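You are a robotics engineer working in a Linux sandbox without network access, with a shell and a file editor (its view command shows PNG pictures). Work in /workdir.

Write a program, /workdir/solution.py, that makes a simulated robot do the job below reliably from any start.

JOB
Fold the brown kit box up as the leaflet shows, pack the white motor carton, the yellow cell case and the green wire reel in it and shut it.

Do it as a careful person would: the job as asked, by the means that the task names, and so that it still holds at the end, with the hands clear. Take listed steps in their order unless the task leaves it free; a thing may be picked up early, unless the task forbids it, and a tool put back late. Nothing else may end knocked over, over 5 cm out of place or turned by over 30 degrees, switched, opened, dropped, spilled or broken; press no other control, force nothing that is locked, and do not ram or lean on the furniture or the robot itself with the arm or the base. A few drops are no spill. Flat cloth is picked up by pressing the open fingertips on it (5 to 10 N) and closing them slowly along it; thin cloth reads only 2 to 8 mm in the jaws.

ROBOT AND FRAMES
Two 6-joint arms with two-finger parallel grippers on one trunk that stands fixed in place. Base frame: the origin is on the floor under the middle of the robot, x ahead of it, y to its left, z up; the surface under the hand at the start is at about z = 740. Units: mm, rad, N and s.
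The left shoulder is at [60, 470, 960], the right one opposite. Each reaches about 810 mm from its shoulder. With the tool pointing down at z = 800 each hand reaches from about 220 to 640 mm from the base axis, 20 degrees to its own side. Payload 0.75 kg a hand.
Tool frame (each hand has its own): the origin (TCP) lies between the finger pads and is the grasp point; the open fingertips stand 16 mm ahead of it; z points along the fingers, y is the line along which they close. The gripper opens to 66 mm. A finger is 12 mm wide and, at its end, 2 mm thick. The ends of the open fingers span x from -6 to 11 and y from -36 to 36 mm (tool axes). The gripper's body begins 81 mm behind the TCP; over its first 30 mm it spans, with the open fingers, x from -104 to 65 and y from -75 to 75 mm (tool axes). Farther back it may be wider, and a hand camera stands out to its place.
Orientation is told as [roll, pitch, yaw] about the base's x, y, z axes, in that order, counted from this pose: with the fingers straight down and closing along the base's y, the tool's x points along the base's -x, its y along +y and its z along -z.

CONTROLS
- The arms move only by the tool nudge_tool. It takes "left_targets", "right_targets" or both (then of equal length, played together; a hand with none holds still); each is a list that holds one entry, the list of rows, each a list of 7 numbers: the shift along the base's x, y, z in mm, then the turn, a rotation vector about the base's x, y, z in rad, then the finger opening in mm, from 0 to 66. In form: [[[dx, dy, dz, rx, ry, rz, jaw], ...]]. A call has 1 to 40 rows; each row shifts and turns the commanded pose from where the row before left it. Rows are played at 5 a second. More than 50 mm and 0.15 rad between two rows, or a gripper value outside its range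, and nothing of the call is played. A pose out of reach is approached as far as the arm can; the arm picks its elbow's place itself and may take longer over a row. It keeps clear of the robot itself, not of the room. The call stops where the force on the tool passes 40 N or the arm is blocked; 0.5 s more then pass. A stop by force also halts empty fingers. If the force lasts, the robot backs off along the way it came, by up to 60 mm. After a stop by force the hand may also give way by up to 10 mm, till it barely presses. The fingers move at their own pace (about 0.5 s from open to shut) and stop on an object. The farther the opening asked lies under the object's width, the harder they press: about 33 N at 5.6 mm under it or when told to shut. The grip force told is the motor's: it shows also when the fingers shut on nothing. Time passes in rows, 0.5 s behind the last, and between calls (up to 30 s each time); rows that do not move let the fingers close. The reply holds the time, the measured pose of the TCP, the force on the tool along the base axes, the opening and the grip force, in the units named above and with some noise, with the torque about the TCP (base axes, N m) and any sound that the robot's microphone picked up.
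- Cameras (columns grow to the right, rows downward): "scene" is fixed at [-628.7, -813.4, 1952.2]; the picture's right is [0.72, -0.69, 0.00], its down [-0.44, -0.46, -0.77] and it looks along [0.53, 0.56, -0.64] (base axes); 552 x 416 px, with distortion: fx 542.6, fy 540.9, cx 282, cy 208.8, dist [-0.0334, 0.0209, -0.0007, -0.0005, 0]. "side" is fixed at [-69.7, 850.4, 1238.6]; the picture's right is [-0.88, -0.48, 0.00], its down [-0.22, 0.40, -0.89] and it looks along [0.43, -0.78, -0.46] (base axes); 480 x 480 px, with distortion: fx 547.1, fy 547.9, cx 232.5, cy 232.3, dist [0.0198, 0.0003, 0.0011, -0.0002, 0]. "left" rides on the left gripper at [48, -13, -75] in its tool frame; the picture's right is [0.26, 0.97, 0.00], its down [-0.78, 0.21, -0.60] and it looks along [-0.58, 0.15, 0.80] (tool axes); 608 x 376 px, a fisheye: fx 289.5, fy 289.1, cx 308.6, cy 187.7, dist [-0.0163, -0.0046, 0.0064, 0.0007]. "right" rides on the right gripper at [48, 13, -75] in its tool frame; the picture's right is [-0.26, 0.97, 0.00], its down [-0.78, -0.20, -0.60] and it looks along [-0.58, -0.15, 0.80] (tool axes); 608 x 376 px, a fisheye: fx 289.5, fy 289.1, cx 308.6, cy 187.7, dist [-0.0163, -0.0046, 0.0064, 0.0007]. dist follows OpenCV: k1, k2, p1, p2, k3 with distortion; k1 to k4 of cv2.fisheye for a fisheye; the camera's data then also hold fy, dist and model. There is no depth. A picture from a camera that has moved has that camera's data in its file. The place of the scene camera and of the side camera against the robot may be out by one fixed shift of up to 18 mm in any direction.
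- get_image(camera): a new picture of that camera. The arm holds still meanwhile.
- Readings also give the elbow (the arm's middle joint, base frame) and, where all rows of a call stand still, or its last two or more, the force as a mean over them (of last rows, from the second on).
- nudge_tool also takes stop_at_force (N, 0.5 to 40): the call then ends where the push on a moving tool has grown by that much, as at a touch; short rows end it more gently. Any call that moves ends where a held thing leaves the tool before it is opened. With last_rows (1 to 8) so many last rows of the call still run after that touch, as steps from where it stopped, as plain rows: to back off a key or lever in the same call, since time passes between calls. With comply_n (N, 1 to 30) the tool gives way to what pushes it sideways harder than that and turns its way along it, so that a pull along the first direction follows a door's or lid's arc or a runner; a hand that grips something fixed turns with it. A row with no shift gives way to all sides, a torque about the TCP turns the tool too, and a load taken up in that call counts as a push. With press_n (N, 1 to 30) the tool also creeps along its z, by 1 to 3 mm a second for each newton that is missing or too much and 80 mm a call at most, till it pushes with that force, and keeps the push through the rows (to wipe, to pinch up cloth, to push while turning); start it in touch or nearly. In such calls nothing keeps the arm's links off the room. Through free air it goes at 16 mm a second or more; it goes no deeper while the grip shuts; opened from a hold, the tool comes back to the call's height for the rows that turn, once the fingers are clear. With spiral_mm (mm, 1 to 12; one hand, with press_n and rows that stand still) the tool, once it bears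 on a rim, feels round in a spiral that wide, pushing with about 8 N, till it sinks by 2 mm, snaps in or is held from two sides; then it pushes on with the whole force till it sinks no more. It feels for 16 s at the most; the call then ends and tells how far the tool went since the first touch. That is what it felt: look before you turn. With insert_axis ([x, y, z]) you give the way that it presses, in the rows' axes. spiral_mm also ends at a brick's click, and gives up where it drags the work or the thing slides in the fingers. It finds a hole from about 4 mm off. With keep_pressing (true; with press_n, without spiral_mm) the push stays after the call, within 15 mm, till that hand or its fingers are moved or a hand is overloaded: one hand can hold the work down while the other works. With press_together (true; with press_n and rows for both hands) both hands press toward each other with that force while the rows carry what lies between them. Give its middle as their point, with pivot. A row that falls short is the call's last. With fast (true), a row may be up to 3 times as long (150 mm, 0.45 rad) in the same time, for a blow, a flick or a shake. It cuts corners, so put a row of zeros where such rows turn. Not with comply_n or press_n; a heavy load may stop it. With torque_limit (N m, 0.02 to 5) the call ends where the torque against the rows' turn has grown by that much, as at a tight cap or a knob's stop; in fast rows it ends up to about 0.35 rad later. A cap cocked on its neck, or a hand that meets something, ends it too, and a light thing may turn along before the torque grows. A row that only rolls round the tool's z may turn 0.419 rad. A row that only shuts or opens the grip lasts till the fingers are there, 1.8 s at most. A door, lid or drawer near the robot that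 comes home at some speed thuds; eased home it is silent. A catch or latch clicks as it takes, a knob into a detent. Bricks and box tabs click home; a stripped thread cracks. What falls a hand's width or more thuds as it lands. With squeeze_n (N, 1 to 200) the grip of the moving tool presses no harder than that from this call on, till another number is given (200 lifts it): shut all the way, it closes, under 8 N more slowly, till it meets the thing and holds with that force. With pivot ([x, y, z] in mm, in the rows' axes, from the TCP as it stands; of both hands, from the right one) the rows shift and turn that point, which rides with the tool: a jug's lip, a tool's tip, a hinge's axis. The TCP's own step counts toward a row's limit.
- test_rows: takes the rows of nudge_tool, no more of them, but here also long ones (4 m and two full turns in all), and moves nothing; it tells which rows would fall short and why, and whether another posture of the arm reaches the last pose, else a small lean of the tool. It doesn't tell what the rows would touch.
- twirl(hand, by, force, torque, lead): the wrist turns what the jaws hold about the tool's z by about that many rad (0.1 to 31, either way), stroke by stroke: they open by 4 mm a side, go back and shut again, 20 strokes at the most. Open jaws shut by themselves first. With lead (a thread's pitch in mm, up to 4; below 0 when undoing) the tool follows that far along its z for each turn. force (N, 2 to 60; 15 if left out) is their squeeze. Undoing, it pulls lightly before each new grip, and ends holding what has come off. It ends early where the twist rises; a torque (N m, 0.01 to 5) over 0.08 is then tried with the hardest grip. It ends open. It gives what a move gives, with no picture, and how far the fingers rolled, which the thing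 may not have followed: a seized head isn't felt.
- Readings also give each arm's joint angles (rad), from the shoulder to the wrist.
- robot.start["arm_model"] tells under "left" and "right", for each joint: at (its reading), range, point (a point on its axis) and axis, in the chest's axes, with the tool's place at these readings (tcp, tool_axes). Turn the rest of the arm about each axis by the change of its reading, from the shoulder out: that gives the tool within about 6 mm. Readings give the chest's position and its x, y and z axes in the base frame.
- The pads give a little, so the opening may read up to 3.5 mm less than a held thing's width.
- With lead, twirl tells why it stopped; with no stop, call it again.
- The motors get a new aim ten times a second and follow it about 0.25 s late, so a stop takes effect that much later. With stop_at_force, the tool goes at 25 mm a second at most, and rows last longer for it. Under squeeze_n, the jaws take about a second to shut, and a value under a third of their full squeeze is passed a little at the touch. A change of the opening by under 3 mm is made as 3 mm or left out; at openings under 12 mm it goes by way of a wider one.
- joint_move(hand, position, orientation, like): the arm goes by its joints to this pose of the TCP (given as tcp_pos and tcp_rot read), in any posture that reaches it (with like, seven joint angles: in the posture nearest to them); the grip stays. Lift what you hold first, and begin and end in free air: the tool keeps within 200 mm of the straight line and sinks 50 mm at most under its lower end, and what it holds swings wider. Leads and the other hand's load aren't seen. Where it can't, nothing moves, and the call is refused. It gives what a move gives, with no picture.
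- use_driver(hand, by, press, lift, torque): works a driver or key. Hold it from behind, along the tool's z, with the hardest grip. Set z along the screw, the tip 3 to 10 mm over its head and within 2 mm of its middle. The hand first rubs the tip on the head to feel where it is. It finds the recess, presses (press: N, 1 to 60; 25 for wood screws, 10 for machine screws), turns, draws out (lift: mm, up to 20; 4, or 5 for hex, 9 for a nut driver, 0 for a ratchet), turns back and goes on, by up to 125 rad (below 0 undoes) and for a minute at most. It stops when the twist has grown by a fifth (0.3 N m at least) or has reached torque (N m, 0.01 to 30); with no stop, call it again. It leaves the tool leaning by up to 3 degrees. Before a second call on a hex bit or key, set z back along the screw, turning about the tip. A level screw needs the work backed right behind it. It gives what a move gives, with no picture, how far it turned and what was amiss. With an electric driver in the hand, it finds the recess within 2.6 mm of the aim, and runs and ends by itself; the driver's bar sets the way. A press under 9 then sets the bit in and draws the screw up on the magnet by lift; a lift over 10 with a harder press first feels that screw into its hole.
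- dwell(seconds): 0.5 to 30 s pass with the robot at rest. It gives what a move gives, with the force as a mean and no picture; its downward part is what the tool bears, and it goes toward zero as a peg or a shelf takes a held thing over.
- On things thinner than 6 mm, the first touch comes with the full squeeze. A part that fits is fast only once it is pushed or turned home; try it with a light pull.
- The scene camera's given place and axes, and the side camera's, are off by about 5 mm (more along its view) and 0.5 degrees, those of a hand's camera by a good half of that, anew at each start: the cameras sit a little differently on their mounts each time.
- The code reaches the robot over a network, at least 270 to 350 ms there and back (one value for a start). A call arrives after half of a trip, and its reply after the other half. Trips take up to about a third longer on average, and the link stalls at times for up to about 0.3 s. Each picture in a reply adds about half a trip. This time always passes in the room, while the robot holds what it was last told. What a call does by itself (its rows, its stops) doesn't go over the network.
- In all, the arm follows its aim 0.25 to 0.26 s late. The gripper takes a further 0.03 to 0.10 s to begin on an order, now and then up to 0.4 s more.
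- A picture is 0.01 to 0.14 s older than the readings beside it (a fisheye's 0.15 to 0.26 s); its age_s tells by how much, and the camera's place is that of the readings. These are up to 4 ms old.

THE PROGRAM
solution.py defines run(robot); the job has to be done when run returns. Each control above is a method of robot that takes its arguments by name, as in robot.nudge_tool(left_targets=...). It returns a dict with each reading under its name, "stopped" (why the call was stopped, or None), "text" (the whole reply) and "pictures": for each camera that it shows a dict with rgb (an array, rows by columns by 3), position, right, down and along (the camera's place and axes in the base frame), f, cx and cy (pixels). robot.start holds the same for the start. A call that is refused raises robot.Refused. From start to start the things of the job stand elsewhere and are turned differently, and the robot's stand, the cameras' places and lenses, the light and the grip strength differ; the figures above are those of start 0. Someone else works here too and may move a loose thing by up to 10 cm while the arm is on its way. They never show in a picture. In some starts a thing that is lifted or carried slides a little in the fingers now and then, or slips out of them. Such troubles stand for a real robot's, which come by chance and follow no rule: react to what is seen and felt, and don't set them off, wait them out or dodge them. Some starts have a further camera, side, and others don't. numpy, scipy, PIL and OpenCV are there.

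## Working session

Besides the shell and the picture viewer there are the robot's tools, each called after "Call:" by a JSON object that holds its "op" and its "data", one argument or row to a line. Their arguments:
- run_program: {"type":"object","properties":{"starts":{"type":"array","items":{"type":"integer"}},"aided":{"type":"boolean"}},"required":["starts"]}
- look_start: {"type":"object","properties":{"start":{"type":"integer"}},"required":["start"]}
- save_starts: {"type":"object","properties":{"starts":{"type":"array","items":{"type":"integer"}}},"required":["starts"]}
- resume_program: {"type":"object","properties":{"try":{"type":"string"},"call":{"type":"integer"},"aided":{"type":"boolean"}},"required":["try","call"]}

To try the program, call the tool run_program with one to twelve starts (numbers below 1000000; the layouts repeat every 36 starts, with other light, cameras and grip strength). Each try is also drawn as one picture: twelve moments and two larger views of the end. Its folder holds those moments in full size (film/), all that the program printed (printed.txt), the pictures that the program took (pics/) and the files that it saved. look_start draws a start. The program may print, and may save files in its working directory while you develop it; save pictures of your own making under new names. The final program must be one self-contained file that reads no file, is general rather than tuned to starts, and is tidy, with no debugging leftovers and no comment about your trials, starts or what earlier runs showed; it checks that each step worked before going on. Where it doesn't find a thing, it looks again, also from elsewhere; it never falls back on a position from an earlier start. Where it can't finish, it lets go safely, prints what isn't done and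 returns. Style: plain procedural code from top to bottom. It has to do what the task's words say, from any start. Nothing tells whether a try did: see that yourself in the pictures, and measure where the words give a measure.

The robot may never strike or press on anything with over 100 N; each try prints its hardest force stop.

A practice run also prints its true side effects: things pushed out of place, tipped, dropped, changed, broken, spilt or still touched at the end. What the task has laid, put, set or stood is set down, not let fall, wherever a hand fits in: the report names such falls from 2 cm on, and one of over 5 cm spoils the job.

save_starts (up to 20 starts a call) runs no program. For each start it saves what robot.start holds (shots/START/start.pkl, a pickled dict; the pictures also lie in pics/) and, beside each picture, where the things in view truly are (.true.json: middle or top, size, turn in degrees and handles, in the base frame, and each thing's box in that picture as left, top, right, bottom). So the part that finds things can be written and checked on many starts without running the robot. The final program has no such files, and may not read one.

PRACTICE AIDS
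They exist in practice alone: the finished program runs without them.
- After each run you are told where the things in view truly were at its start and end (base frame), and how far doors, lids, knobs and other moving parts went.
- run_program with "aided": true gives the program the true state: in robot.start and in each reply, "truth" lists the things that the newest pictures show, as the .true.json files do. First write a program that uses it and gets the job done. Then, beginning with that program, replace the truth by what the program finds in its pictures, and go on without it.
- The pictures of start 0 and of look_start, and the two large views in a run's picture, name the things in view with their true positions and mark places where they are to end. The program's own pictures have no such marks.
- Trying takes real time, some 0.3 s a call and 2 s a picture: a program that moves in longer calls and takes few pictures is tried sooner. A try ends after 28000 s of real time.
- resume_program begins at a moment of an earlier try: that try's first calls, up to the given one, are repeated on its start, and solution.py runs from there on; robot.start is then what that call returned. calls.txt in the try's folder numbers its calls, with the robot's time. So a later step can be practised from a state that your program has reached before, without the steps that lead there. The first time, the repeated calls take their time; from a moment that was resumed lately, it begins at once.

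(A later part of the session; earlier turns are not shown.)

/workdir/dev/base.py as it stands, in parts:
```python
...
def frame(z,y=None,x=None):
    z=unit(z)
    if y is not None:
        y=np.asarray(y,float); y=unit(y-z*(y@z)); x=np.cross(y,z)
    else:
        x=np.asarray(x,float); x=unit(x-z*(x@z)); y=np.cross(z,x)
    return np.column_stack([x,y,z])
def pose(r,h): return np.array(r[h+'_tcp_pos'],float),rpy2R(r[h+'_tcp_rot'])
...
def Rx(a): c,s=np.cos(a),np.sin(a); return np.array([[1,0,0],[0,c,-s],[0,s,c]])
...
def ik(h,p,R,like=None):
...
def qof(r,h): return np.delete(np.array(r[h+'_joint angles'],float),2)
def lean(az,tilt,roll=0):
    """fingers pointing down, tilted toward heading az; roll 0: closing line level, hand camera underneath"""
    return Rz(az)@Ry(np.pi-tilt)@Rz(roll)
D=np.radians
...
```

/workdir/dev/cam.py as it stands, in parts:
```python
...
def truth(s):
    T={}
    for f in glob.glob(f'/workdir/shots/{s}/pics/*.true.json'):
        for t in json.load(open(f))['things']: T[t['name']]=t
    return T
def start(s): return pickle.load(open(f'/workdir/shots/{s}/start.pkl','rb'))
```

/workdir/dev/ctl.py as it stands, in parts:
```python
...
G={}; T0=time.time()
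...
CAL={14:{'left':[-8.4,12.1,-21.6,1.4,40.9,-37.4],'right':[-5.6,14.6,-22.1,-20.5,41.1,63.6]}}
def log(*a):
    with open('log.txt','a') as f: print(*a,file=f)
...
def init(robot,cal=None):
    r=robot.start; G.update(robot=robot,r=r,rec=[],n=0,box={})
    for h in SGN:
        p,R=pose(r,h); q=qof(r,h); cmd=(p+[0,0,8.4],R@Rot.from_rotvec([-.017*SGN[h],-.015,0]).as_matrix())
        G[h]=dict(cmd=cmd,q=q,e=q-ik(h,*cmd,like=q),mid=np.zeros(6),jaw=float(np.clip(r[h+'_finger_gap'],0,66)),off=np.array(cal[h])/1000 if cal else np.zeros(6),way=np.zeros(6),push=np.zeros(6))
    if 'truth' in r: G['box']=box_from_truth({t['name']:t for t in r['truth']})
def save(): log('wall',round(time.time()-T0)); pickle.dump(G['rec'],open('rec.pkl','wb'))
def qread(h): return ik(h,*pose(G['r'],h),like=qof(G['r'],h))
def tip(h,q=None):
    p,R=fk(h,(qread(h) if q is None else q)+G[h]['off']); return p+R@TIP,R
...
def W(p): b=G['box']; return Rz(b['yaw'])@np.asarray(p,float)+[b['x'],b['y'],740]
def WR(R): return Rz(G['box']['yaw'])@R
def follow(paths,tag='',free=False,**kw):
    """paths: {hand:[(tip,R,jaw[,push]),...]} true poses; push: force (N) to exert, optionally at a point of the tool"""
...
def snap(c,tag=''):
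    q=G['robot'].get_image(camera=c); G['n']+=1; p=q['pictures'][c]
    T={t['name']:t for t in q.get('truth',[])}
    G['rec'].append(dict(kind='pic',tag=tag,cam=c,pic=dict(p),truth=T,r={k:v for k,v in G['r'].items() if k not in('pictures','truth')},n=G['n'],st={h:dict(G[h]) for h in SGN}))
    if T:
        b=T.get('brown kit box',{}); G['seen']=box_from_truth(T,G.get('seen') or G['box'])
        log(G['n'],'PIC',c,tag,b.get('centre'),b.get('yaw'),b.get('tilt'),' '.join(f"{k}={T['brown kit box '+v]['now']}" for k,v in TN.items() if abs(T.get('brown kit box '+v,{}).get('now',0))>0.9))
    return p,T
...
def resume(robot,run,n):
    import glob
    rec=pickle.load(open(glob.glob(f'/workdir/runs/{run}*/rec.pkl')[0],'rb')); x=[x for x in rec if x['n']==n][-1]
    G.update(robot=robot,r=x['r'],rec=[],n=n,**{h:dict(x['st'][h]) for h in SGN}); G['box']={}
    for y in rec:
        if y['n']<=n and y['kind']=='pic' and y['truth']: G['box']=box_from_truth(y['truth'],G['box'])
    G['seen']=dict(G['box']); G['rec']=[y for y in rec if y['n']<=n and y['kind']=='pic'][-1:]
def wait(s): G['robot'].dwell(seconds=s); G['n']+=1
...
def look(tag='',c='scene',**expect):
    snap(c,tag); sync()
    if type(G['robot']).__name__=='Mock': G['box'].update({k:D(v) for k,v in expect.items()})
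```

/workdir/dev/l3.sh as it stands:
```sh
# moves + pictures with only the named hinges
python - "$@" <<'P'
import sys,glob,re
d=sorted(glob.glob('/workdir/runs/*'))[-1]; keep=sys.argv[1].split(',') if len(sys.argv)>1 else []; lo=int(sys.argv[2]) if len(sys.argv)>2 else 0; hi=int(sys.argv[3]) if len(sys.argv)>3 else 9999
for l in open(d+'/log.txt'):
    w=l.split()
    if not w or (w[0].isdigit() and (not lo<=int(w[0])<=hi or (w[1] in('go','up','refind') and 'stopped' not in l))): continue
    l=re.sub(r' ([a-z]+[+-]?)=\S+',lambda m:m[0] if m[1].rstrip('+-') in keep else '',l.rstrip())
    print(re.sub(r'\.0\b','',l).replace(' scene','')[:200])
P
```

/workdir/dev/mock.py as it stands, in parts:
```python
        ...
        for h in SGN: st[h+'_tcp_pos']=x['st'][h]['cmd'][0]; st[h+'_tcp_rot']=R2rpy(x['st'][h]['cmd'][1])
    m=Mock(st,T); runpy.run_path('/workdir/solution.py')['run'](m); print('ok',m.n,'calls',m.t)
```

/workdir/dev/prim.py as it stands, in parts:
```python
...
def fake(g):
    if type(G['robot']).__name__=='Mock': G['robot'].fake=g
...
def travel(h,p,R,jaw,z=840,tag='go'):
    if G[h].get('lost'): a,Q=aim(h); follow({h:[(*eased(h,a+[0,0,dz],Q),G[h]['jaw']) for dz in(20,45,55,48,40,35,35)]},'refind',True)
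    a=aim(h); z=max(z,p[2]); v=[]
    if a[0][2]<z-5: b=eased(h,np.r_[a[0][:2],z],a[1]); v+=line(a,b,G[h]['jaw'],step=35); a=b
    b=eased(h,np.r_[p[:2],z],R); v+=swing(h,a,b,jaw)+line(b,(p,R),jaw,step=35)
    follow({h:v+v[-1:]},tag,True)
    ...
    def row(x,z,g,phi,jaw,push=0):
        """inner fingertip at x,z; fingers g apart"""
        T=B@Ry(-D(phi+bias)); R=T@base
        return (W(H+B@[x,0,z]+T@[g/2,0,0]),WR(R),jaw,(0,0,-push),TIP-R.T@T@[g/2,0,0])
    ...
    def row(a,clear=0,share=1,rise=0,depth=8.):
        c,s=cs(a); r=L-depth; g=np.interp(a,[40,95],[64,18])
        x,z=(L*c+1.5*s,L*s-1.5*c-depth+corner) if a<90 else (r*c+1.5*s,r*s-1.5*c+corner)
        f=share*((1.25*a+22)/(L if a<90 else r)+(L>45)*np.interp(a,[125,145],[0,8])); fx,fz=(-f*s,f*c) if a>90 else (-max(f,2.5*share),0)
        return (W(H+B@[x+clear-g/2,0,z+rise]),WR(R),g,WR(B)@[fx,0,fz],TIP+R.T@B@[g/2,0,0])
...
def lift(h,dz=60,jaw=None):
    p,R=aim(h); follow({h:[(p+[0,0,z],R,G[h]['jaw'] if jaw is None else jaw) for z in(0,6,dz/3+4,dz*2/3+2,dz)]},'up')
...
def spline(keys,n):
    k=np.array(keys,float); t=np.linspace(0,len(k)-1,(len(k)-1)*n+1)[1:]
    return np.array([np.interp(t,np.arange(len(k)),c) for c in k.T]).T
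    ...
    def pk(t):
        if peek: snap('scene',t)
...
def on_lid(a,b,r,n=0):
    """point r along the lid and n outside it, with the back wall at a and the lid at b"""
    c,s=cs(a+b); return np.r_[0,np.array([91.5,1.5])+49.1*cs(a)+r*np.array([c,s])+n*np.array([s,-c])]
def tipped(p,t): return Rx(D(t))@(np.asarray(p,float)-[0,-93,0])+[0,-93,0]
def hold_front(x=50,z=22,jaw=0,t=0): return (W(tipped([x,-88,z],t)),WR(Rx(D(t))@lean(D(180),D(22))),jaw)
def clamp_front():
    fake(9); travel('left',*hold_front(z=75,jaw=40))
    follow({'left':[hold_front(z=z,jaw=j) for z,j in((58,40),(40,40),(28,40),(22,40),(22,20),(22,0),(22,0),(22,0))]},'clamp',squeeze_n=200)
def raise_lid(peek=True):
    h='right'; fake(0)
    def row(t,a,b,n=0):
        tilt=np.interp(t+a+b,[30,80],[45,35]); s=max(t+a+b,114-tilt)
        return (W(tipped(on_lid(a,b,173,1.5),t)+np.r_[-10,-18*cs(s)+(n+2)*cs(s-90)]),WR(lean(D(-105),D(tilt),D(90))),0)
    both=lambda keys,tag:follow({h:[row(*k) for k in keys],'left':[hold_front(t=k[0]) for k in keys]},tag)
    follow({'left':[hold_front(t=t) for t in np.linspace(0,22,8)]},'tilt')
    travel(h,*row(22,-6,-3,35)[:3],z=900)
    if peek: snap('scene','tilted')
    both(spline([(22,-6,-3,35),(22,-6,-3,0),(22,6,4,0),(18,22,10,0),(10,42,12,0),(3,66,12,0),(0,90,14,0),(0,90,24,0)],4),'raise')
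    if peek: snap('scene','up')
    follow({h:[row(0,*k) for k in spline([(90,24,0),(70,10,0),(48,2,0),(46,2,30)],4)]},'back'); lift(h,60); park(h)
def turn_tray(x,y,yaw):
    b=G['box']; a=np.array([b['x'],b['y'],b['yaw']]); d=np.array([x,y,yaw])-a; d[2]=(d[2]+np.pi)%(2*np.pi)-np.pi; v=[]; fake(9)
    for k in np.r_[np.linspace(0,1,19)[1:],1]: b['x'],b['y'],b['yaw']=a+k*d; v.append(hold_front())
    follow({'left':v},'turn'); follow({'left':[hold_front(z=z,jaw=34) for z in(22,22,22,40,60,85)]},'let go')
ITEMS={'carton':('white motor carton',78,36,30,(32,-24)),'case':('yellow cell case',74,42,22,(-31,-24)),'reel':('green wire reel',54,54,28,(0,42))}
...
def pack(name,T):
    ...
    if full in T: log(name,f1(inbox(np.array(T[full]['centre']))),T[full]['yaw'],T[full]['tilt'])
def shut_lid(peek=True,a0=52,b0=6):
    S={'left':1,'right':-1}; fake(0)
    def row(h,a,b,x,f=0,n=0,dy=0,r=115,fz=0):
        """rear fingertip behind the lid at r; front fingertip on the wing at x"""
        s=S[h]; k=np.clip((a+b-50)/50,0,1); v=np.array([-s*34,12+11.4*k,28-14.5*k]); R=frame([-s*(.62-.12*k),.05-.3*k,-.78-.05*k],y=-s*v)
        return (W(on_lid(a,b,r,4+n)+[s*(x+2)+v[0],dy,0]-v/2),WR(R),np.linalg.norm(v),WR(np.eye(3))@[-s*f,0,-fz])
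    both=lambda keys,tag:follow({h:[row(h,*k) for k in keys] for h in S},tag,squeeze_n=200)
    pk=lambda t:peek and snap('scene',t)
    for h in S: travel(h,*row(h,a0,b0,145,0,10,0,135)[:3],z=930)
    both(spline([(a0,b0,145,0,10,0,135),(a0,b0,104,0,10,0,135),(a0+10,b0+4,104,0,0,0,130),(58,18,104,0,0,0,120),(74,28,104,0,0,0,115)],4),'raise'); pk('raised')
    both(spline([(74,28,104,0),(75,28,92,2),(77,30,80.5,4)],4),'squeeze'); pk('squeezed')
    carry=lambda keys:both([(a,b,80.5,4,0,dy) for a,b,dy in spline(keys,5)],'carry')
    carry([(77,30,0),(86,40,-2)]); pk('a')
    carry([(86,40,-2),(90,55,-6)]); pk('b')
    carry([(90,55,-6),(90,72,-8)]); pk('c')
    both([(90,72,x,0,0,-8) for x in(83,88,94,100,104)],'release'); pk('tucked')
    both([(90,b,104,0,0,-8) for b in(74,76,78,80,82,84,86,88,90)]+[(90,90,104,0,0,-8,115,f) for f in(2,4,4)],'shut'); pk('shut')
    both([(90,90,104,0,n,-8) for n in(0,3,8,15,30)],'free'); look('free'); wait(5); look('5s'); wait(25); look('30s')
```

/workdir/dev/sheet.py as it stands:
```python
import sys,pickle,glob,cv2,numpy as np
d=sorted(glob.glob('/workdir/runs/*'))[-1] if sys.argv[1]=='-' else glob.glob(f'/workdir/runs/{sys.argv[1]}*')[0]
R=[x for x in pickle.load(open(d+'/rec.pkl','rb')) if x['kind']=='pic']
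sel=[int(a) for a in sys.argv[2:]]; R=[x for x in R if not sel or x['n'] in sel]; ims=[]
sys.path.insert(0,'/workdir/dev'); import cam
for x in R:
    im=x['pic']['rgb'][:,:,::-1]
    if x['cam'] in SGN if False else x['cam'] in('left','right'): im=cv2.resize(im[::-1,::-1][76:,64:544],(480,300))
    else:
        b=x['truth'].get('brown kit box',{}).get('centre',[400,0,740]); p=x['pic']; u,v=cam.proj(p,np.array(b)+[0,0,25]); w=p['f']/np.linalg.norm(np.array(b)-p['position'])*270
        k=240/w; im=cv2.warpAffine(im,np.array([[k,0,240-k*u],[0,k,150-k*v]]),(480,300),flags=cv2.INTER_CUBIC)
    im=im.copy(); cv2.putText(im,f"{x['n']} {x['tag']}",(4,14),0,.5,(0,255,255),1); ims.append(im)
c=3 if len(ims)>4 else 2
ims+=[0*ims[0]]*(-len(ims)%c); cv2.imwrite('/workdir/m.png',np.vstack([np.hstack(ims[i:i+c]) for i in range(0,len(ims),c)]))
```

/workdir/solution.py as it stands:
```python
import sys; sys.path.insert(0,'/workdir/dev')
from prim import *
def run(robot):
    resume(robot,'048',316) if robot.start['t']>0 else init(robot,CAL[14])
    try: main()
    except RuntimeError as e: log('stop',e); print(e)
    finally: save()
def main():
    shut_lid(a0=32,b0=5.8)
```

View /workdir/runs/050_start14/film.png

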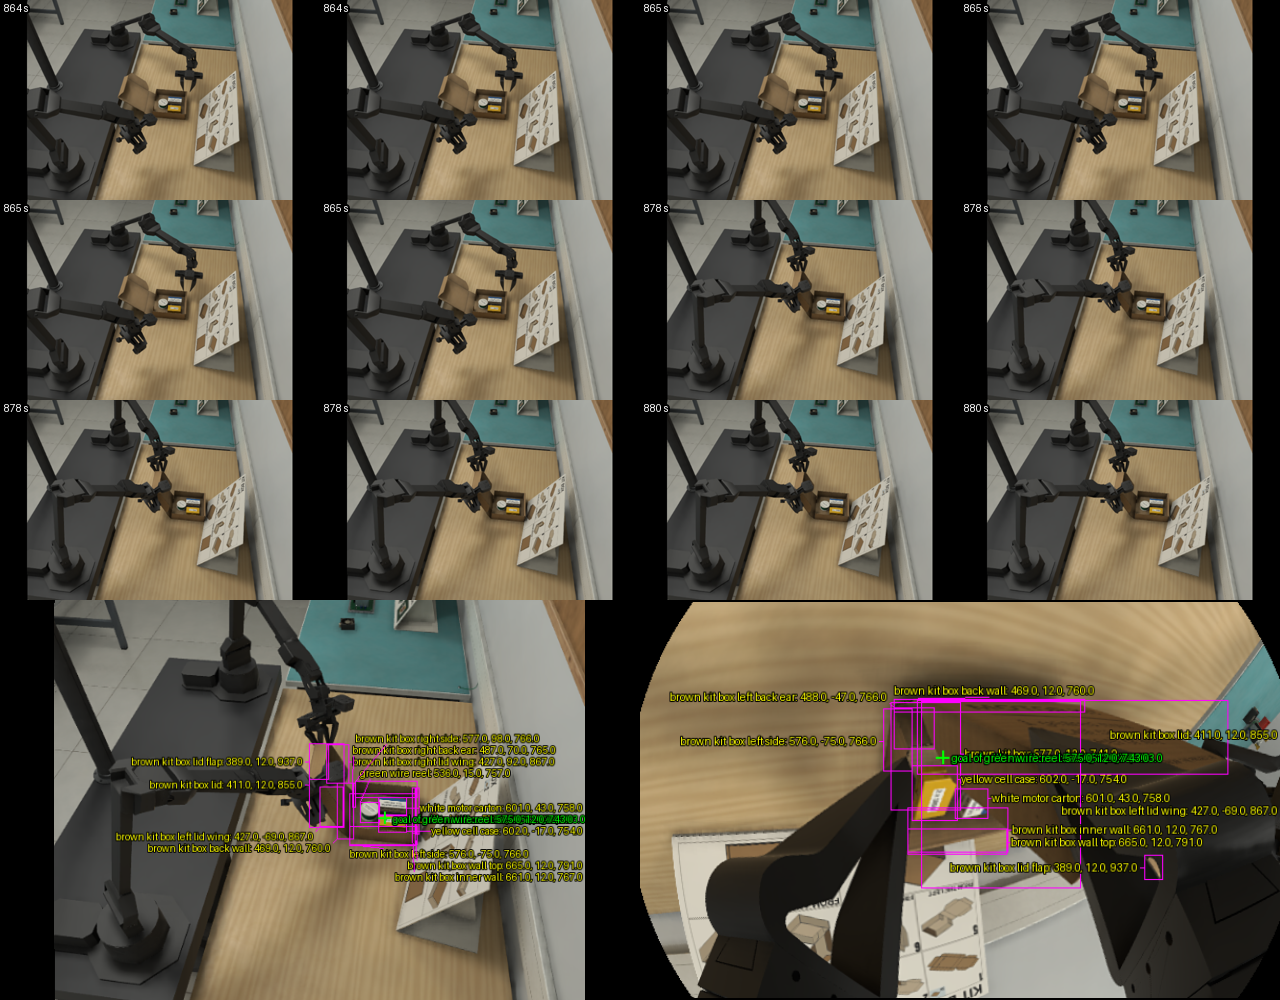

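```bash
cd /workdir; cat runs/045_start14/solution.py | tail -4; python - <<'P'
s=open('dev/prim.py').read()
s=s.replace("(0,90,14,0),(0,90,24,0)],4)","(0,90,14,0),(0,90,30,0),(0,90,47,0)],4)").replace("spline([(90,24,0),(70,10,0),(48,2,0),(46,2,30)],4)","spline([(90,47,0),(72,34,0),(52,20,0),(48,18,25)],4)")
s=s.replace("k=np.clip((a+b-50)/50,0,1);","k=1;")
a=s.index("    for h in S: travel(h,*row(h,a0,b0,145"); b=s.index("    both(spline([(74,28,104,0)")
s=s[:a]+'''    for h in S: travel(h,*row(h,a0,b0,150,0,32)[:3],z=930)
    both(spline([(a0,b0,150,0,32),(a0,b0,104,0,32),(a0+6,b0,104,0,14),(64,25,104,0,5),(74,28,104,0,0)],4),'raise'); pk('raised')
'''+s[b:]
open('dev/prim.py','w').write(s)
open('solution.py','w').write('''import sys; sys.path.insert(0,'/workdir/dev')
from prim import *
def run(robot):
    resume(robot,'044',275) if robot.start['t']>0 else init(robot,CAL[14])
    try: main()
    except RuntimeError as e: log('stop',e); print(e)
    finally: save()
def main():
    import cam; T=cam.truth(14)
    clamp_front(); raise_lid(); look('raised'); turn_tray(450,15,D(90)); look('turned',yaw=90,back=50,lid=22)
    for n in('reel','carton','case'): pack(n,T)
    b=G['box']; shut_lid(a0=np.degrees(b['back']),b0=np.degrees(b['lid']))
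''')
P
python dev/mock.py 14 044 275
```

```text
    clamp_front(); raise_lid(); look('raised',back=50); assert G['box']['back']>.6; turn_tray(435,10,D(108)); park('left'); T=snap('scene','turned')[1]; sync()
    if type(G['robot']).__name__!='Mock': T={**{t['name']:t for t in [dict(name='white motor carton',centre=[538,275,755],yaw=-152),dict(name='yellow cell case',centre=[334,-409,751],yaw=-22),dict(name='green wire reel',centre=[361,366,754],yaw=0)]},**T}
    for n in('reel','carton','case'): pack(n,T)
    shut_lid()
call 3 {'left singular', 'left fast'} [ 0.8  0.4  2.2  0.3 -0.1  0.6]
call 6 {'left singular', 'left fast'} [ 0.9  0.5  2.   2.5 -0.6 -1.7] [0.9 0.8 0.9 0.3 0.8 1. ]
turn: left joint limit [ 0.71  0.56  1.82  3.04 -0.38 -2.96] at [438.86 152.16 762.  ]
ok 11 calls 22.599999999999998
```

```bash
cd /workdir; python - <<'P'
s=open('dev/prim.py').read()
s=s.replace("WR(Rx(D(t))@lean(D(180),D(22))),jaw)","WR(Rx(D(t))@lean(D(180),D(G['lean']))),jaw)").replace("def clamp_front():\n    fake(9);","def clamp_front(ln=4):\n    G['lean']=ln; fake(9);")
s=s.replace("""    follow({'left':v},'turn'); follow({'left':[hold_front(z=z,jaw=34) for z in(22,22,22,40,60,85)]},'let go')""","""    follow({'left':v},'turn'); let_go()
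def let_go(): follow({'left':[hold_front(z=z,jaw=34) for z in(22,22,22,40,60,85)]},'let go')""")
open('dev/prim.py','w').write(s)
s=open('solution.py').read()
s=s.replace("look('raised'); turn_tray","let_go(); look('raised'); clamp_front(20); turn_tray").replace("T=cam.truth(14)","T=cam.truth(14); T['white motor carton'].update(centre=[538,275,755],yaw=-152)")
open('solution.py','w').write(s)
P
python dev/mock.py 14 044 275
```

```text
call 39 {'left singular'} [ 0.9 -0.   2.4  0.4  0.2  0. ]
call 40 {'right singular'} [1.  0.  2.3 0.3 0.2 0.2]
call 41 {'left singular', 'right singular'} [ 0.8  0.2  2.   0.4  0.4 -0. ] [ 0.8  0.3  1.9  0.4  0.4 -0. ]
ok 60 calls 100.80000000000004
```

Call:
{"op": "resume_program", "data": {
  "try": "044_start14",
  "call": 275,
  "aided": true
}}

```text
start 14: the program ran to its end; ended at 868 s after 42 calls; force stops 0; side effects: none; picture: runs/051_start14/film.png
truly, at the start (base frame, mm): brown kit box middle [398.0, -18.0, 741.0], turned 173.0 degrees; white motor carton middle [512.0, 276.0, 755.0], turned -154.0 degrees; brown kit box inside top [398.0, -20.0, 743.0], turned 173.0 degrees; yellow cell case middle [334.0, -409.0, 751.0], turned -22.0 degrees; green wire reel middle [361.0, 366.0, 754.0], turned 20.0 degrees; brown kit box back wall middle [385.0, -133.0, 741.0], turned to -0.0 degrees (shut 90.0, open 0.0); brown kit box right back ear middle [274.0, -120.0, 741.0], turned to 0.0 degrees (shut 90.0, open 0.0); brown kit box right front ear middle [301.0, 111.0, 741.0], turned to -0.0 degrees (shut 90.0, open 0.0); brown kit box inner wall middle [418.0, 153.0, 741.0], turned to 0.0 degrees (shut 90.0, open 0.0); brown kit box wall top middle [415.0, 125.0, 741.0], turned to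 -0.0 degrees (shut 90.0, open 0.0); brown kit box front wall middle [411.0, 98.0, 741.0], turned to -0.0 degrees (shut 90.0, open 0.0); brown kit box lid middle [372.0, -244.0, 741.0], turned to 0.0 degrees (shut 90.0, open 0.0); brown kit box right lid wing middle [271.0, -235.0, 741.0], turned to 0.0 degrees (shut 90.0, open 0.0); brown kit box right side middle [288.0, -5.0, 741.0], turned to 0.0 degrees (shut 90.0, open 0.0); brown kit box left back ear middle [495.0, -146.0, 741.0], turned to 0.0 degrees (shut 90.0, open 0.0); brown kit box left lid wing middle [472.0, -259.0, 741.0], turned to 0.0 degrees (shut 90.0, open 0.0)
truly, at the end (base frame, mm): brown kit box middle [455.0, 17.0, 741.0], turned 90.0 degrees; white motor carton middle [478.0, 47.0, 758.0], turned 179.0 degrees; brown kit box inside top [454.0, 17.0, 743.0], turned 90.0 degrees; yellow cell case middle [335.0, -408.0, 751.0], turned -8.0 degrees; green wire reel middle [412.0, 16.0, 757.0], turned -10.0 degrees; brown kit box right lid wing middle [281.0, 110.0, 851.0], turned to 52.4 degrees (shut 90.0, open 0.0); brown kit box lid middle [272.0, 16.0, 839.0], turned to 16.6 degrees (shut 90.0, open 0.0); brown kit box lid flap middle [236.0, 16.0, 919.0], turned to 94.4 degrees (shut 90.0, open 0.0); brown kit box right back ear middle [366.0, 75.0, 765.0], turned to 87.5 degrees (shut 90.0, open 0.0); brown kit box back wall middle [344.0, 17.0, 756.0], turned to 36.1 degrees (shut 90.0, open 0.0); brown kit box right side middle [455.0, 103.0, 766.0], turned to 91.1 degrees (shut 90.0, open 0.0); brown kit box left lid wing middle [281.0, -78.0, 851.0], turned to 48.5 degrees (shut 90.0, open 0.0); brown kit box left back ear middle [367.0, -43.0, 766.0], turned to 89.0 degrees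 (shut 90.0, open 0.0); brown kit box left side middle [456.0, -70.0, 766.0], turned to 88.9 degrees (shut 90.0, open 0.0); brown kit box wall top middle [544.0, 17.0, 791.0], turned to 86.3 degrees (shut 90.0, open 0.0); brown kit box inner wall middle [540.0, 17.0, 767.0], turned to 92.9 degrees (shut 90.0, open 0.0)
truly, parts that move: brown kit box back wall turns from 90 (shut) to 0 (open) degrees: -0 at the start, -2.2 to 90.5 on the way, 36.1 at the end; brown kit box right back ear turns from 90 (shut) to 0 (open) degrees: 0 at the start, 0 to 90.1 on the way, 87.5 at the end; brown kit box right front ear turns from 90 (shut) to 0 (open) degrees: -0 at the start, -0 to -0 on the way, -0 at the end; brown kit box inner wall turns from 90 (shut) to 0 (open) degrees: 0 at the start, 0 to 92.9 on the way, 92.9 at the end; brown kit box wall top turns from 90 (shut) to 0 (open) degrees: -0 at the start, -0 to 91.5 on the way, 86.3 at the end; brown kit box front wall turns from 90 (shut) to 0 (open) degrees: -0 at the start, -0 to 90.5 on the way, 89.4 at the end; brown kit box lid turns from 90 (shut) to 0 (open) degrees: 0 at the start, -1.1 to 45.1 on the way, 16.6 at the end; brown kit box right lid wing turns from 90 (shut) to 0 (open) degrees: 0 at the start, 0 to 52.4 on the way, 52.4 at the end
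short
```

```bash
cd /workdir; sh dev/l3.sh back,lid,wing,flap | grep -v -E 'grip|set|open'; python dev/sheet.py -
```

```text
277 clamp l [49.7 -88.7 18.6] d[-0.3 -0.7 -3.4] r[-0.4 -0.3 0.2] F[-3 3 12] g8.7
278 tilt l [50.1 -95.7 21.7] d[0.1 0.9 -0.6] r[-0.2 0 -0.3] F[-6 5 -5] g8.7
280 PIC tilted [414, 83, 777] 180 21 wing+=51.9 wing-=47.9 lid=-1.1 flap=98.9
281 raise r [-11.9 -18.9 162.2] d[-1.9 0.6 3.3] r[-0.2 0.4 -0.2] F[9 14 0] g0 | l [51.9 -88 20] d[1.9 0 -2] r[-0.4 -0.6 0.6] F[5 -8 1] g8.7
282 PIC up [414, 76, 744] -180 1 wing+=52.3 wing-=48.4 back=90.5 lid=45.1 flap=98.9
283 back r [-10.2 216.8 172.5] d[-0.2 -1.2 1] r[0.1 0.3 0.3] F[-9 -6 -2] g0
286 let go l [51.8 -86.4 86.1] d[1.8 1.6 1.1] r[-0.3 -0.1 -0] F[0 -1 -5] g33.4
287 PIC raised [415, 74, 741] -180 0 wing+=52.3 back=39.5 lid=18.5 flap=94.4
289 clamp l [51.7 -87.1 20.6] d[1.7 0.9 -1.4] r[-0.2 -0.1 -0] F[-0 2 10] g8.7
290 turn l [50 -90.9 28.4] d[0 -2.9 6.4] r[-1 0.9 -0.1] F[10 14 2] g8.7
291 let go l [49.1 -89.4 90.5] d[-0.9 -1.4 5.5] r[-0.7 1 -0.4] F[-0 2 -4] g33.4
292 PIC turned [454, 11, 741] 90 0 wing+=52.3 back=36.7 lid=17.4
grasp reel 0.604996210832005 (0, np.float64(29.999999999999996), 3.141592653589793)
299 PIC reel [454, 11, 741] 90 0 wing+=52.3 wing-=48.4 back=36.7 lid=17.4 flap=94.4
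reel [-0.2 43 17] -10 0
grasp carton 9.39535553820087 (8, np.float64(27.99999999999999), 3.141592653589793)
306 PIC carton [454, 11, 741] 90 0 wing+=52.3 wing-=48.4 back=36.7 lid=17.4 flap=94.4
carton [31.8 -22 18] 179 0
grasp case 40.94040663723197 (16, np.float64(158), 3.141592653589793)
309 go r [-401.5 113.7 69.9] d[-370.5 137.7 -5.1] r[-2.3 2.1 167.7] F[1 -3 1] g0 stopped in row 4 (right hand): the held thing left the tool; the comma
310 go+ l [370 125.9 154.6] d[1.1 2.2 -5.4] r[1 -0.5 0.1] F[-1 0 2] g66.1 | r [-32.5 -24.4 72.5] d[-1.5 -0.4 -2.5] r[0.3 0.1 -0.1] F[-13 10 0] g0
315 PIC case [455, 17, 741] 90 0 wing+=52.4 wing-=48.5 back=36.1 lid=16.6 flap=94.4
case [-424.7 122.5 11] -8 0
stop short
wall 47
```

```bash
cd /workdir; tail -14 runs/051_start14/log.txt | cut -c1-420; grep -A4 'grasp case' runs/045_start14/log.txt | cut -c1-200
```

```text
307 go r [-422.2 125.9 65.2] d[-2.1 5.5 -1.8] r[0.3 0.3 0.0] F[1 -2 4] g66.1  
308 grip r [-421.2 125.4 4.3] d[-1.1 5.0 -2.7] r[0.7 -0.4 0.1] F[0 -3 11] g41.8  
309 go r [-401.5 113.7 69.9] d[-370.5 137.7 -5.1] r[-2.3 2.1 167.7] F[1 -3 1] g0.0 stopped in row 4 (right hand): the held thing left the tool; the comma 
310 go+ l [370.0 125.9 154.6] d[1.1 2.2 -5.4] r[1.0 -0.5 0.1] F[-1 0 2] g66.1 | r [-32.5 -24.4 72.5] d[-1.5 -0.4 -2.5] r[0.3 0.1 -0.1] F[-13 10 0] g0.0  
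311 set r [-34.1 -22.3 3.3] d[-3.1 1.7 -6.7] r[0.6 0.5 0.0] F[-0 -0 5] g0.0  
312 open r [-32.5 -24.0 96.0] d[-1.5 0.0 -4.0] r[0.4 0.2 -0.1] F[-1 1 -5] g50.5  
313 refind r [-32.7 -23.8 126.7] d[-1.7 0.2 -8.3] r[0.6 0.5 0.0] F[-8 6 0] g50.5  
314 go r [-389.6 125.5 170.2] d[1.5 1.1 10.2] r[0.2 0.8 -0.0] F[3 -7 -1] g65.4  
315 PIC scene case [455.0, 17.0, 741.0] 90.0 0 side+=91.1 side-=88.9 bear+=87.5 bear-=89.0 wing+=52.4 wing-=48.5 top=86.3 inner=92.9 back=36.1 lid=16.6 flap=94.4
case [-424.7 122.5 11.0] -8.0 0
316 refind l [365.3 124.4 191.2] d[1.9 1.2 -3.8] r[0.6 -0.3 0.1] F[-0 -1 4] g66.1  
317 go l [134.7 211.5 94.8] d[-0.3 -6.3 1.5] r[-1.4 -1.7 1.1] F[-2 0 4] g42.9 short ["left hand out of reach, approached as far as the arm can: row 11 (row 11: the arm can't take that pose from this posture; short by 4.0 mm and 0.0 rad)"]
stop short
wall 47
grasp case 11.990469433605162 (8, np.float64(-22.0), 3.141592653589793)
305 go r [-366.5 224.8 65.1] d[-0.5 2.9 -1.9] r[0.8 -0.0 -0.2] F[0 -1 4] g66.1  
306 grip r [-366.3 223.2 5.7] d[-0.4 1.3 -1.3] r[0.1 -0.1 -0.3] F[-1 -2 10] g41.8  
307 go r [-31.9 -25.3 76.8] d[-0.9 -1.3 1.8] r[-0.4 -0.2 -0.0] F[-9 15 -1] g41.8  
308 set r [-31.4 -23.2 8.6] d[-0.4 0.8 -1.4] r[-0.0 0.3 0.2] F[-2 0 8] g41.8  
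```

```bash
cd /workdir; python - <<'P'
s=open('dev/prim.py').read()
s=s.replace('def shut_lid','def shut_fork')+'''def shut_lid(peek=True,a0=52,b0=6):
    S={'left':1,'right':-1}; fake(0)
    def row(h,a,b,x,f=0,dy=0,d=23,r=120):
        s=S[h]; return (W(on_lid(a,b,r,-d)+[s*(x+1.5),dy,-4.7]),WR(lean(D(90+90*s),D(72))),0,WR(np.eye(3))@[-s*f,0,0])
    both=lambda keys,tag:follow({h:[row(h,*k) for k in keys] for h in S},tag,squeeze_n=200)
    pk=lambda t:peek and snap('scene',t)
    for h in S: travel(h,*row(h,a0,b0,135,0,0,17)[:3],z=900)
    both(spline([(a0,b0,135,0,0,17),(a0,b0,99,0,0,17),(a0,b0,90,2,0,21),(a0,b0,81.5,4,0,23),(a0,b0,81.5,4,0,23)],3),'squeeze'); pk('squeezed')
    carry=lambda keys:both([(a,b,81.5,4,dy) for a,b,dy in spline(keys,5)],'carry')
    carry([(a0,b0,0),(a0+10,b0+4,0)]); pk('a')
    carry([(a0+10,b0+4,0),(62,27,0)]); pk('b')
    carry([(62,27,0),(74,34,0),(85,42,-3)]); pk('c')
    carry([(85,42,-3),(90,56,-8)]); pk('d')
    carry([(90,56,-8),(90,70,-10)]); pk('e')
    both([(90,70,x,0,-10) for x in(83,86,92,105,120)],'release'); look('tucked'); lift('left',80); look('tucked')
    R=lean(D(0),D(45)); press=lambda b,n=0,f=0:(W(on_lid(90,b,135,4+n)+[-30,0,0]),WR(R),0,(0,0,-f))
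    travel('right',*press(60,15)[:3],z=880)
    follow({'right':[press(b) for b in(62,65,68,71,74,77,80,83,86,88)]+[press(90,0,f) for f in(2,4,6,6)]},'shut'); snap('scene','shut')
    lift('right',70); look('free'); wait(5); look('5s'); wait(25); look('30s')
'''
open('dev/prim.py','w').write(s)
open('solution.py','w').write('''import sys; sys.path.insert(0,'/workdir/dev')
from prim import *
def run(robot):
    resume(robot,'051',315) if robot.start['t']>0 else init(robot,CAL[14])
    try: main()
    except RuntimeError as e: log('stop',e); print(e)
    finally: save()
def main():
    shut_lid(a0=36.1,b0=16.6)
''')
P
python dev/mock.py 14 051 315; grep -c . runs/051_start14/calls.txt; sed -n '313,318p' runs/051_start14/calls.txt
```

```text
ok 28 calls 25.2
317
313 855.7 s nudge_tool
314 861.6 s nudge_tool
315 861.9 s get_image
316 864.3 s nudge_tool
317 867.5 s nudge_tool
```

Call:
{"op": "resume_program", "data": {
  "try": "051_start14",
  "call": 315,
  "aided": true
}}

```text
start 14: the program crashed; ended at 865 s after 3 calls; force stops 0; side effects: none; picture: runs/052_start14/film.png
truly, at the start (base frame, mm): brown kit box middle [398.0, -18.0, 741.0], turned 173.0 degrees; white motor carton middle [512.0, 276.0, 755.0], turned -154.0 degrees; brown kit box inside top [398.0, -20.0, 743.0], turned 173.0 degrees; yellow cell case middle [334.0, -409.0, 751.0], turned -22.0 degrees; green wire reel middle [361.0, 366.0, 754.0], turned 20.0 degrees; brown kit box back wall middle [385.0, -133.0, 741.0], turned to -0.0 degrees (shut 90.0, open 0.0); brown kit box right back ear middle [274.0, -120.0, 741.0], turned to 0.0 degrees (shut 90.0, open 0.0); brown kit box right front ear middle [301.0, 111.0, 741.0], turned to -0.0 degrees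 (shut 90.0, open 0.0); brown kit box inner wall middle [418.0, 153.0, 741.0], turned to 0.0 degrees (shut 90.0, open 0.0); brown kit box wall top middle [415.0, 125.0, 741.0], turned to -0.0 degrees (shut 90.0, open 0.0); brown kit box front wall middle [411.0, 98.0, 741.0], turned to -0.0 degrees (shut 90.0, open 0.0); brown kit box lid middle [372.0, -244.0, 741.0], turned to 0.0 degrees (shut 90.0, open 0.0); brown kit box right lid wing middle [271.0, -235.0, 741.0], turned to 0.0 degrees (shut 90.0, open 0.0); brown kit box right side middle [288.0, -5.0, 741.0], turned to 0.0 degrees (shut 90.0, open 0.0); brown kit box left back ear middle [495.0, -146.0, 741.0], turned to 0.0 degrees (shut 90.0, open 0.0); brown kit box left lid wing middle [472.0, -259.0, 741.0], turned to 0.0 degrees (shut 90.0, open 0.0)
truly, at the end (base frame, mm): brown kit box middle [454.0, 11.0, 741.0], turned 90.0 degrees; white motor carton middle [477.0, 44.0, 758.0], turned 180.0 degrees; brown kit box inside top [452.0, 11.0, 743.0], turned 90.0 degrees; yellow cell case middle [495.0, 53.0, 784.0], turned -148.0 degrees; green wire reel middle [410.0, 12.0, 757.0], turned -11.0 degrees; brown kit box right lid wing middle [283.0, 105.0, 853.0], turned to 52.3 degrees (shut 90.0, open 0.0); brown kit box wall top middle [543.0, 11.0, 791.0], turned to 86.4 degrees (shut 90.0, open 0.0); brown kit box right side middle [454.0, 97.0, 766.0], turned to 91.1 degrees (shut 90.0, open 0.0); brown kit box inner wall middle [539.0, 11.0, 767.0], turned to 92.8 degrees (shut 90.0, open 0.0); brown kit box lid middle [272.0, 11.0, 841.0], turned to 17.4 degrees (shut 90.0, open 0.0); brown kit box lid flap middle [239.0, 12.0, 921.0], turned to 94.4 degrees (shut 90.0, open 0.0); brown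 kit box front wall middle [546.0, 11.0, 766.0], turned to 89.4 degrees (shut 90.0, open 0.0); brown kit box right back ear middle [365.0, 70.0, 765.0], turned to 87.6 degrees (shut 90.0, open 0.0); brown kit box left side middle [454.0, -75.0, 766.0], turned to 90.7 degrees (shut 90.0, open 0.0); brown kit box left back ear middle [365.0, -47.0, 766.0], turned to 89.0 degrees (shut 90.0, open 0.0); brown kit box back wall middle [343.0, 11.0, 756.0], turned to 36.7 degrees (shut 90.0, open 0.0)
truly, parts that move: brown kit box back wall turns from 90 (shut) to 0 (open) degrees: -0 at the start, -2.2 to 90.5 on the way, 36.7 at the end; brown kit box right back ear turns from 90 (shut) to 0 (open) degrees: 0 at the start, 0 to 90.1 on the way, 87.6 at the end; brown kit box right front ear turns from 90 (shut) to 0 (open) degrees: -0 at the start, -0 to -0 on the way, -0 at the end; brown kit box inner wall turns from 90 (shut) to 0 (open) degrees: 0 at the start, 0 to 92.8 on the way, 92.8 at the end; brown kit box wall top turns from 90 (shut) to 0 (open) degrees: -0 at the start, -0 to 91.5 on the way, 86.4 at the end; brown kit box front wall turns from 90 (shut) to 0 (open) degrees: -0 at the start, -0 to 90.5 on the way, 89.4 at the end; brown kit box lid turns from 90 (shut) to 0 (open) degrees: 0 at the start, -1.1 to 45.1 on the way, 17.4 at the end; brown kit box right lid wing turns from 90 (shut) to 0 (open) degrees: 0 at the start, 0 to 52.3 on the way, 52.3 at the end
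Traceback (most recent call last):
  File "solution.py", line 5, in run
    try: main()
         ~~~~^^
  File "solution.py", line 9, in main
    shut_lid(a0=36.1,b0=16.6)
    ~~~~~~~~^^^^^^^^^^^^^^^^^
  File "/workdir/dev/prim.py", line 203, in shut_lid
    for h in S: travel(h,*row(h,a0,b0,135,0,0,17)[:3],z=900)
                ~~~~~~^^^^^^^^^^^^^^^^^^^^^^^^^^^^^^^^^^^^^^
  File "/workdir/dev/prim.py", line 27, in travel
    follow({h:v+v[-1:]},tag,True)
    ~~~~~~^^^^^^^^^^^^^^^^^^^^^^^
  File "/workdir/dev/ctl.py", line 50, in follow
    A=G[h]; q=qread(h); p,R=tip(h); a,Ra=aim(h); B=Rz(G['box'].get('yaw',0)).T; A['err']=q-A['q']
                            ~~~^^^
  File "/workdir/dev/ctl.py", line 20, in tip
    p,R=fk(h,(qread(h) if q is None else q)+G[h]['off']); return p+R@TIP,R
             ~~~~~~~~~~~~~~~~~~~~~~~~~~~~~~^~~~~~~~~~~~
TypeError: unsupported operand type(s) for +: 'NoneType' and 'float'
```

```bash
cd /workdir; sh dev/l3.sh back,lid,wing,flap
```

```text
wall 49
```

```bash
cd /workdir; python - <<'P'
s=open('dev/ctl.py').read()
s=s.replace("def qread(h): return ik(h,*pose(G['r'],h),like=qof(G['r'],h))","def qread(h):\n    q0=qof(G['r'],h); q=ik(h,*pose(G['r'],h),like=q0); return q0 if q is None or abs(q0[4])<.15 else q")
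open('dev/ctl.py','w').write(s)
s=open('solution.py').read()
s=s.replace("'051',315","'051',306").replace("a0=36.1,b0=16.6","a0=36.7,b0=17.4")
open('solution.py','w').write(s)
P
python dev/mock.py 14 051 306
```

```text
ok 27 calls 23.8
```

Call:
{"op": "resume_program", "data": {
  "try": "051_start14",
  "call": 306,
  "aided": true
}}

```text
start 14: the program ran to its end; ended at 856 s after 11 calls; force stops 1, the hardest at 40 N; side effects: kit box right dust is still touched; kit box lid is still touched; picture: runs/053_start14/film.png
truly, at the start (base frame, mm): brown kit box middle [398.0, -18.0, 741.0], turned 173.0 degrees; white motor carton middle [512.0, 276.0, 755.0], turned -154.0 degrees; brown kit box inside top [398.0, -20.0, 743.0], turned 173.0 degrees; yellow cell case middle [334.0, -409.0, 751.0], turned -22.0 degrees; green wire reel middle [361.0, 366.0, 754.0], turned 20.0 degrees; brown kit box back wall middle [385.0, -133.0, 741.0], turned to -0.0 degrees (shut 90.0, open 0.0); brown kit box right back ear middle [274.0, -120.0, 741.0], turned to 0.0 degrees (shut 90.0, open 0.0); brown kit box right front ear middle [301.0, 111.0, 741.0], turned to -0.0 degrees (shut 90.0, open 0.0); brown kit box inner wall middle [418.0, 153.0, 741.0], turned to 0.0 degrees (shut 90.0, open 0.0); brown kit box wall top middle [415.0, 125.0, 741.0], turned to -0.0 degrees (shut 90.0, open 0.0); brown kit box front wall middle [411.0, 98.0, 741.0], turned to -0.0 degrees (shut 90.0, open 0.0); brown kit box lid middle [372.0, -244.0, 741.0], turned to 0.0 degrees (shut 90.0, open 0.0); brown kit box right lid wing middle [271.0, -235.0, 741.0], turned to 0.0 degrees (shut 90.0, open 0.0); brown kit box right side middle [288.0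, -5.0, 741.0], turned to 0.0 degrees (shut 90.0, open 0.0); brown kit box left back ear middle [495.0, -146.0, 741.0], turned to 0.0 degrees (shut 90.0, open 0.0); brown kit box left lid wing middle [472.0, -259.0, 741.0], turned to 0.0 degrees (shut 90.0, open 0.0)
truly, at the end (base frame, mm): brown kit box middle [506.0, 8.0, 741.0], turned 99.0 degrees; white motor carton middle [521.0, 43.0, 758.0], turned -171.0 degrees; brown kit box inside top [504.0, 8.0, 743.0], turned 99.0 degrees; yellow cell case middle [334.0, -409.0, 751.0], turned -22.0 degrees; green wire reel middle [462.0, 2.0, 757.0], turned -2.0 degrees; brown kit box right lid wing middle [475.0, 88.0, 846.0], turned to 85.4 degrees (shut 90.0, open 0.0); brown kit box left lid wing middle [500.0, -88.0, 848.0], turned to 50.4 degrees (shut 90.0, open 0.0); brown kit box lid middle [472.0, 3.0, 856.0], turned to 40.7 degrees (shut 90.0, open 0.0); brown kit box right side middle [492.0, 93.0, 766.0], turned to 91.6 degrees (shut 90.0, open 0.0); brown kit box lid flap middle [542.0, 14.0, 906.0], turned to 94.4 degrees (shut 90.0, open 0.0); brown kit box left side middle [519.0, -77.0, 766.0], turned to 90.7 degrees (shut 90.0, open 0.0); brown kit box left back ear middle [428.0, -64.0, 766.0], turned to 90.1 degrees (shut 90.0, open 0.0); brown kit box right back ear middle [409.0, 52.0, 765.0], turned to 90.2 degrees (shut 90.0, open 0.0); brown kit box wall top middle [593.0, 22.0, 791.0], turned to 86.3 degrees (shut 90.0, open 0.0); brown kit box back wall middle [415.0, -6.0, 766.0], turned to 90.5 degrees (shut 90.0, open 0.0); brown kit box inner wall middle [589.0, 22.0, 767.0], turned to 92.8 degrees (shut 90.0, open 0.0)
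truly, parts that move: brown kit box back wall turns from 90 (shut) to 0 (open) degrees: -0 at the start, -2.2 to 90.5 on the way, 90.5 at the end; brown kit box right back ear turns from 90 (shut) to 0 (open) degrees: 0 at the start, 0 to 90.2 on the way, 90.2 at the end; brown kit box right front ear turns from 90 (shut) to 0 (open) degrees: -0 at the start, -0 to -0 on the way, -0 at the end; brown kit box inner wall turns from 90 (shut) to 0 (open) degrees: 0 at the start, 0 to 92.8 on the way, 92.8 at the end; brown kit box wall top turns from 90 (shut) to 0 (open) degrees: -0 at the start, -0 to 91.5 on the way, 86.3 at the end; brown kit box front wall turns from 90 (shut) to 0 (open) degrees: -0 at the start, -0 to 90.5 on the way, 89.4 at the end; brown kit box lid turns from 90 (shut) to 0 (open) degrees: 0 at the start, -1.1 to 45.1 on the way, 40.7 at the end; brown kit box right lid wing turns from 90 (shut) to 0 (open) degrees: 0 at the start, 0 to 101 on the way, 85.4 at the end
stopped in row 5 (right hand): the force on the tool passed
```

```bash
cd /workdir; sh dev/l3.sh back,lid,wing,flap
```

```text
309 squeeze l [81.4 179.5 138.1] d[-1.6 -3.1 1.3] r[-0.7 1.6 0.5] F[11 3 3] g0 | r [-83.8 184.6 133.7] d[-0.8 2 -3.2] r[0.2 0.7 -0.1] F[-11 6 4] g0
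310 PIC squeezed [456, 11, 741] 91 0 wing+=86.8 wing-=48.9 back=41.6 lid=19.3 flap=94.4
311 carry l [81.7 144.1 153.6] d[-1.3 -4.5 1.2] r[-0.6 1.5 0.4] F[11 4 4] g0 | r [-83.3 150 150.1] d[-0.3 1.4 -2.4] r[-0.1 -0 -0.1] F[-13 7 5] g0
312 PIC a [455, 13, 741] 91 0 wing+=96.5 wing-=48.9 back=48.8 lid=27.8 flap=94.4
313 carry l [82.8 90.7 162.5] d[-0.2 -3 2] r[-0.4 1.2 0.4] F[10 6 3] g0 | r [-84.3 93.7 157.3] d[-1.3 0 -3.3] r[0.3 0 -0.3] F[-12 7 2] g0
314 PIC b [458, 15, 741] 93 0 wing+=101 wing-=49.4 back=66.5 lid=29.1 flap=94.4
315 carry l [80.7 4.2 130.4] d[-2.3 2 2.6] r[-0.6 1.4 -0.6] F[6 8 4] g0 | r [-78.3 4.8 134.2] d[4.7 2.6 6.5] r[-0.3 -0.9 0.2] F[-7 9 8] g0
316 PIC c [465, 6, 741] 98 0 wing+=84.2 wing-=50.4 back=90.5 lid=40.7 flap=94.4
317 carry l [84 -34.1 109.8] d[1 -5.2 15.8] r[-1.4 2.6 -0.2] F[2 0 1] g0 | r [-76.8 -35.9 134.4] d[6.2 -7.1 40.4] r[-2.7 -3.5 -0.2] F[-2 2 4] g0 stopped in row 5 (right hand): the force on the tool pa
stop stopped in row 5 (right hand): the force on the tool passed
wall 45
```

```bash
cd /workdir; python - <<'P'
s=open('dev/prim.py').read()
s=s[:s.index('def shut_fork')]+'''def shut_lid(peek=True):
    S={'left':1,'right':-1}; fake(0)
    def row(h,a,b,r,x,k=3,f=0,n=0,dy=0,fz=0):
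        """rear fingertip behind the lid at r, x; k: how far the fork has been turned round the lid's edge"""
        s=S[h]; K=np.array([[.88,-.12,.46,-20,0,38],[.75,.05,.65,-28,0,32.5],[.5,.25,.83,-37,0,22.3],[.5,.25,.83,-34,23.4,13.5]])
        ax,v=np.array([np.interp(k,range(4),c) for c in K.T]).reshape(2,3)*[s,1,1]; R=frame(-ax,y=-s*v)
        return (W(on_lid(a,b,r,4+n)+[s*x,dy,0]-v/2),WR(R),43,WR(np.eye(3))@[-s*f,0,-fz])
    both=lambda keys,tag:follow({h:[row(h,*k) for k in keys] for h in S},tag,squeeze_n=200)
    pk=lambda t:peek and snap('scene',t)
    for h in S: travel(h,*row(h,34,13,135,120,0,0,12)[:3],z=900)
    both(spline([(34,13,135,120,0,0,12),(34,13,135,70,0,0,12),(46,18,130,70,.4,0,12),(58,23,125,70,1,0,10),(72,28,112,70,2,0,3),(76,30,105,72,3,0,0)],4),'raise'); pk('raised')
    both(spline([(76,30,105,72,3,0),(77,31,105,60,3,2),(79,32,105,48.5,3,4)],4),'squeeze'); pk('squeezed')
    carry=lambda keys:both([(a,b,105,48.5,3,4,0,dy) for a,b,dy in spline(keys,5)],'carry')
    carry([(79,32,0),(86,40,-2)]); pk('a')
    carry([(86,40,-2),(90,55,-6)]); pk('b')
    carry([(90,55,-6),(90,72,-8)]); pk('c')
    both([(90,72,105,x,3,0,0,-8) for x in(51,56,62,68,70)],'release'); pk('tucked')
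    both([(90,b,105,70,3,0,0,-8) for b in(74,76,78,80,82,84,86,88,90)]+[(90,90,105,70,3,0,0,-8,f) for f in(2,4,4)],'shut'); pk('shut')
    both([(90,90,105,70,3,0,n,-8) for n in(0,3,8,15,30)],'free'); look('free'); wait(5); look('5s'); wait(25); look('30s')
'''
open('dev/prim.py','w').write(s)
s=open('solution.py').read()
s=s.replace("a0=36.7,b0=17.4","")
open('solution.py','w').write(s)
P
python dev/mock.py 14 051 306
```

```text
ok 22 calls 19.4
```

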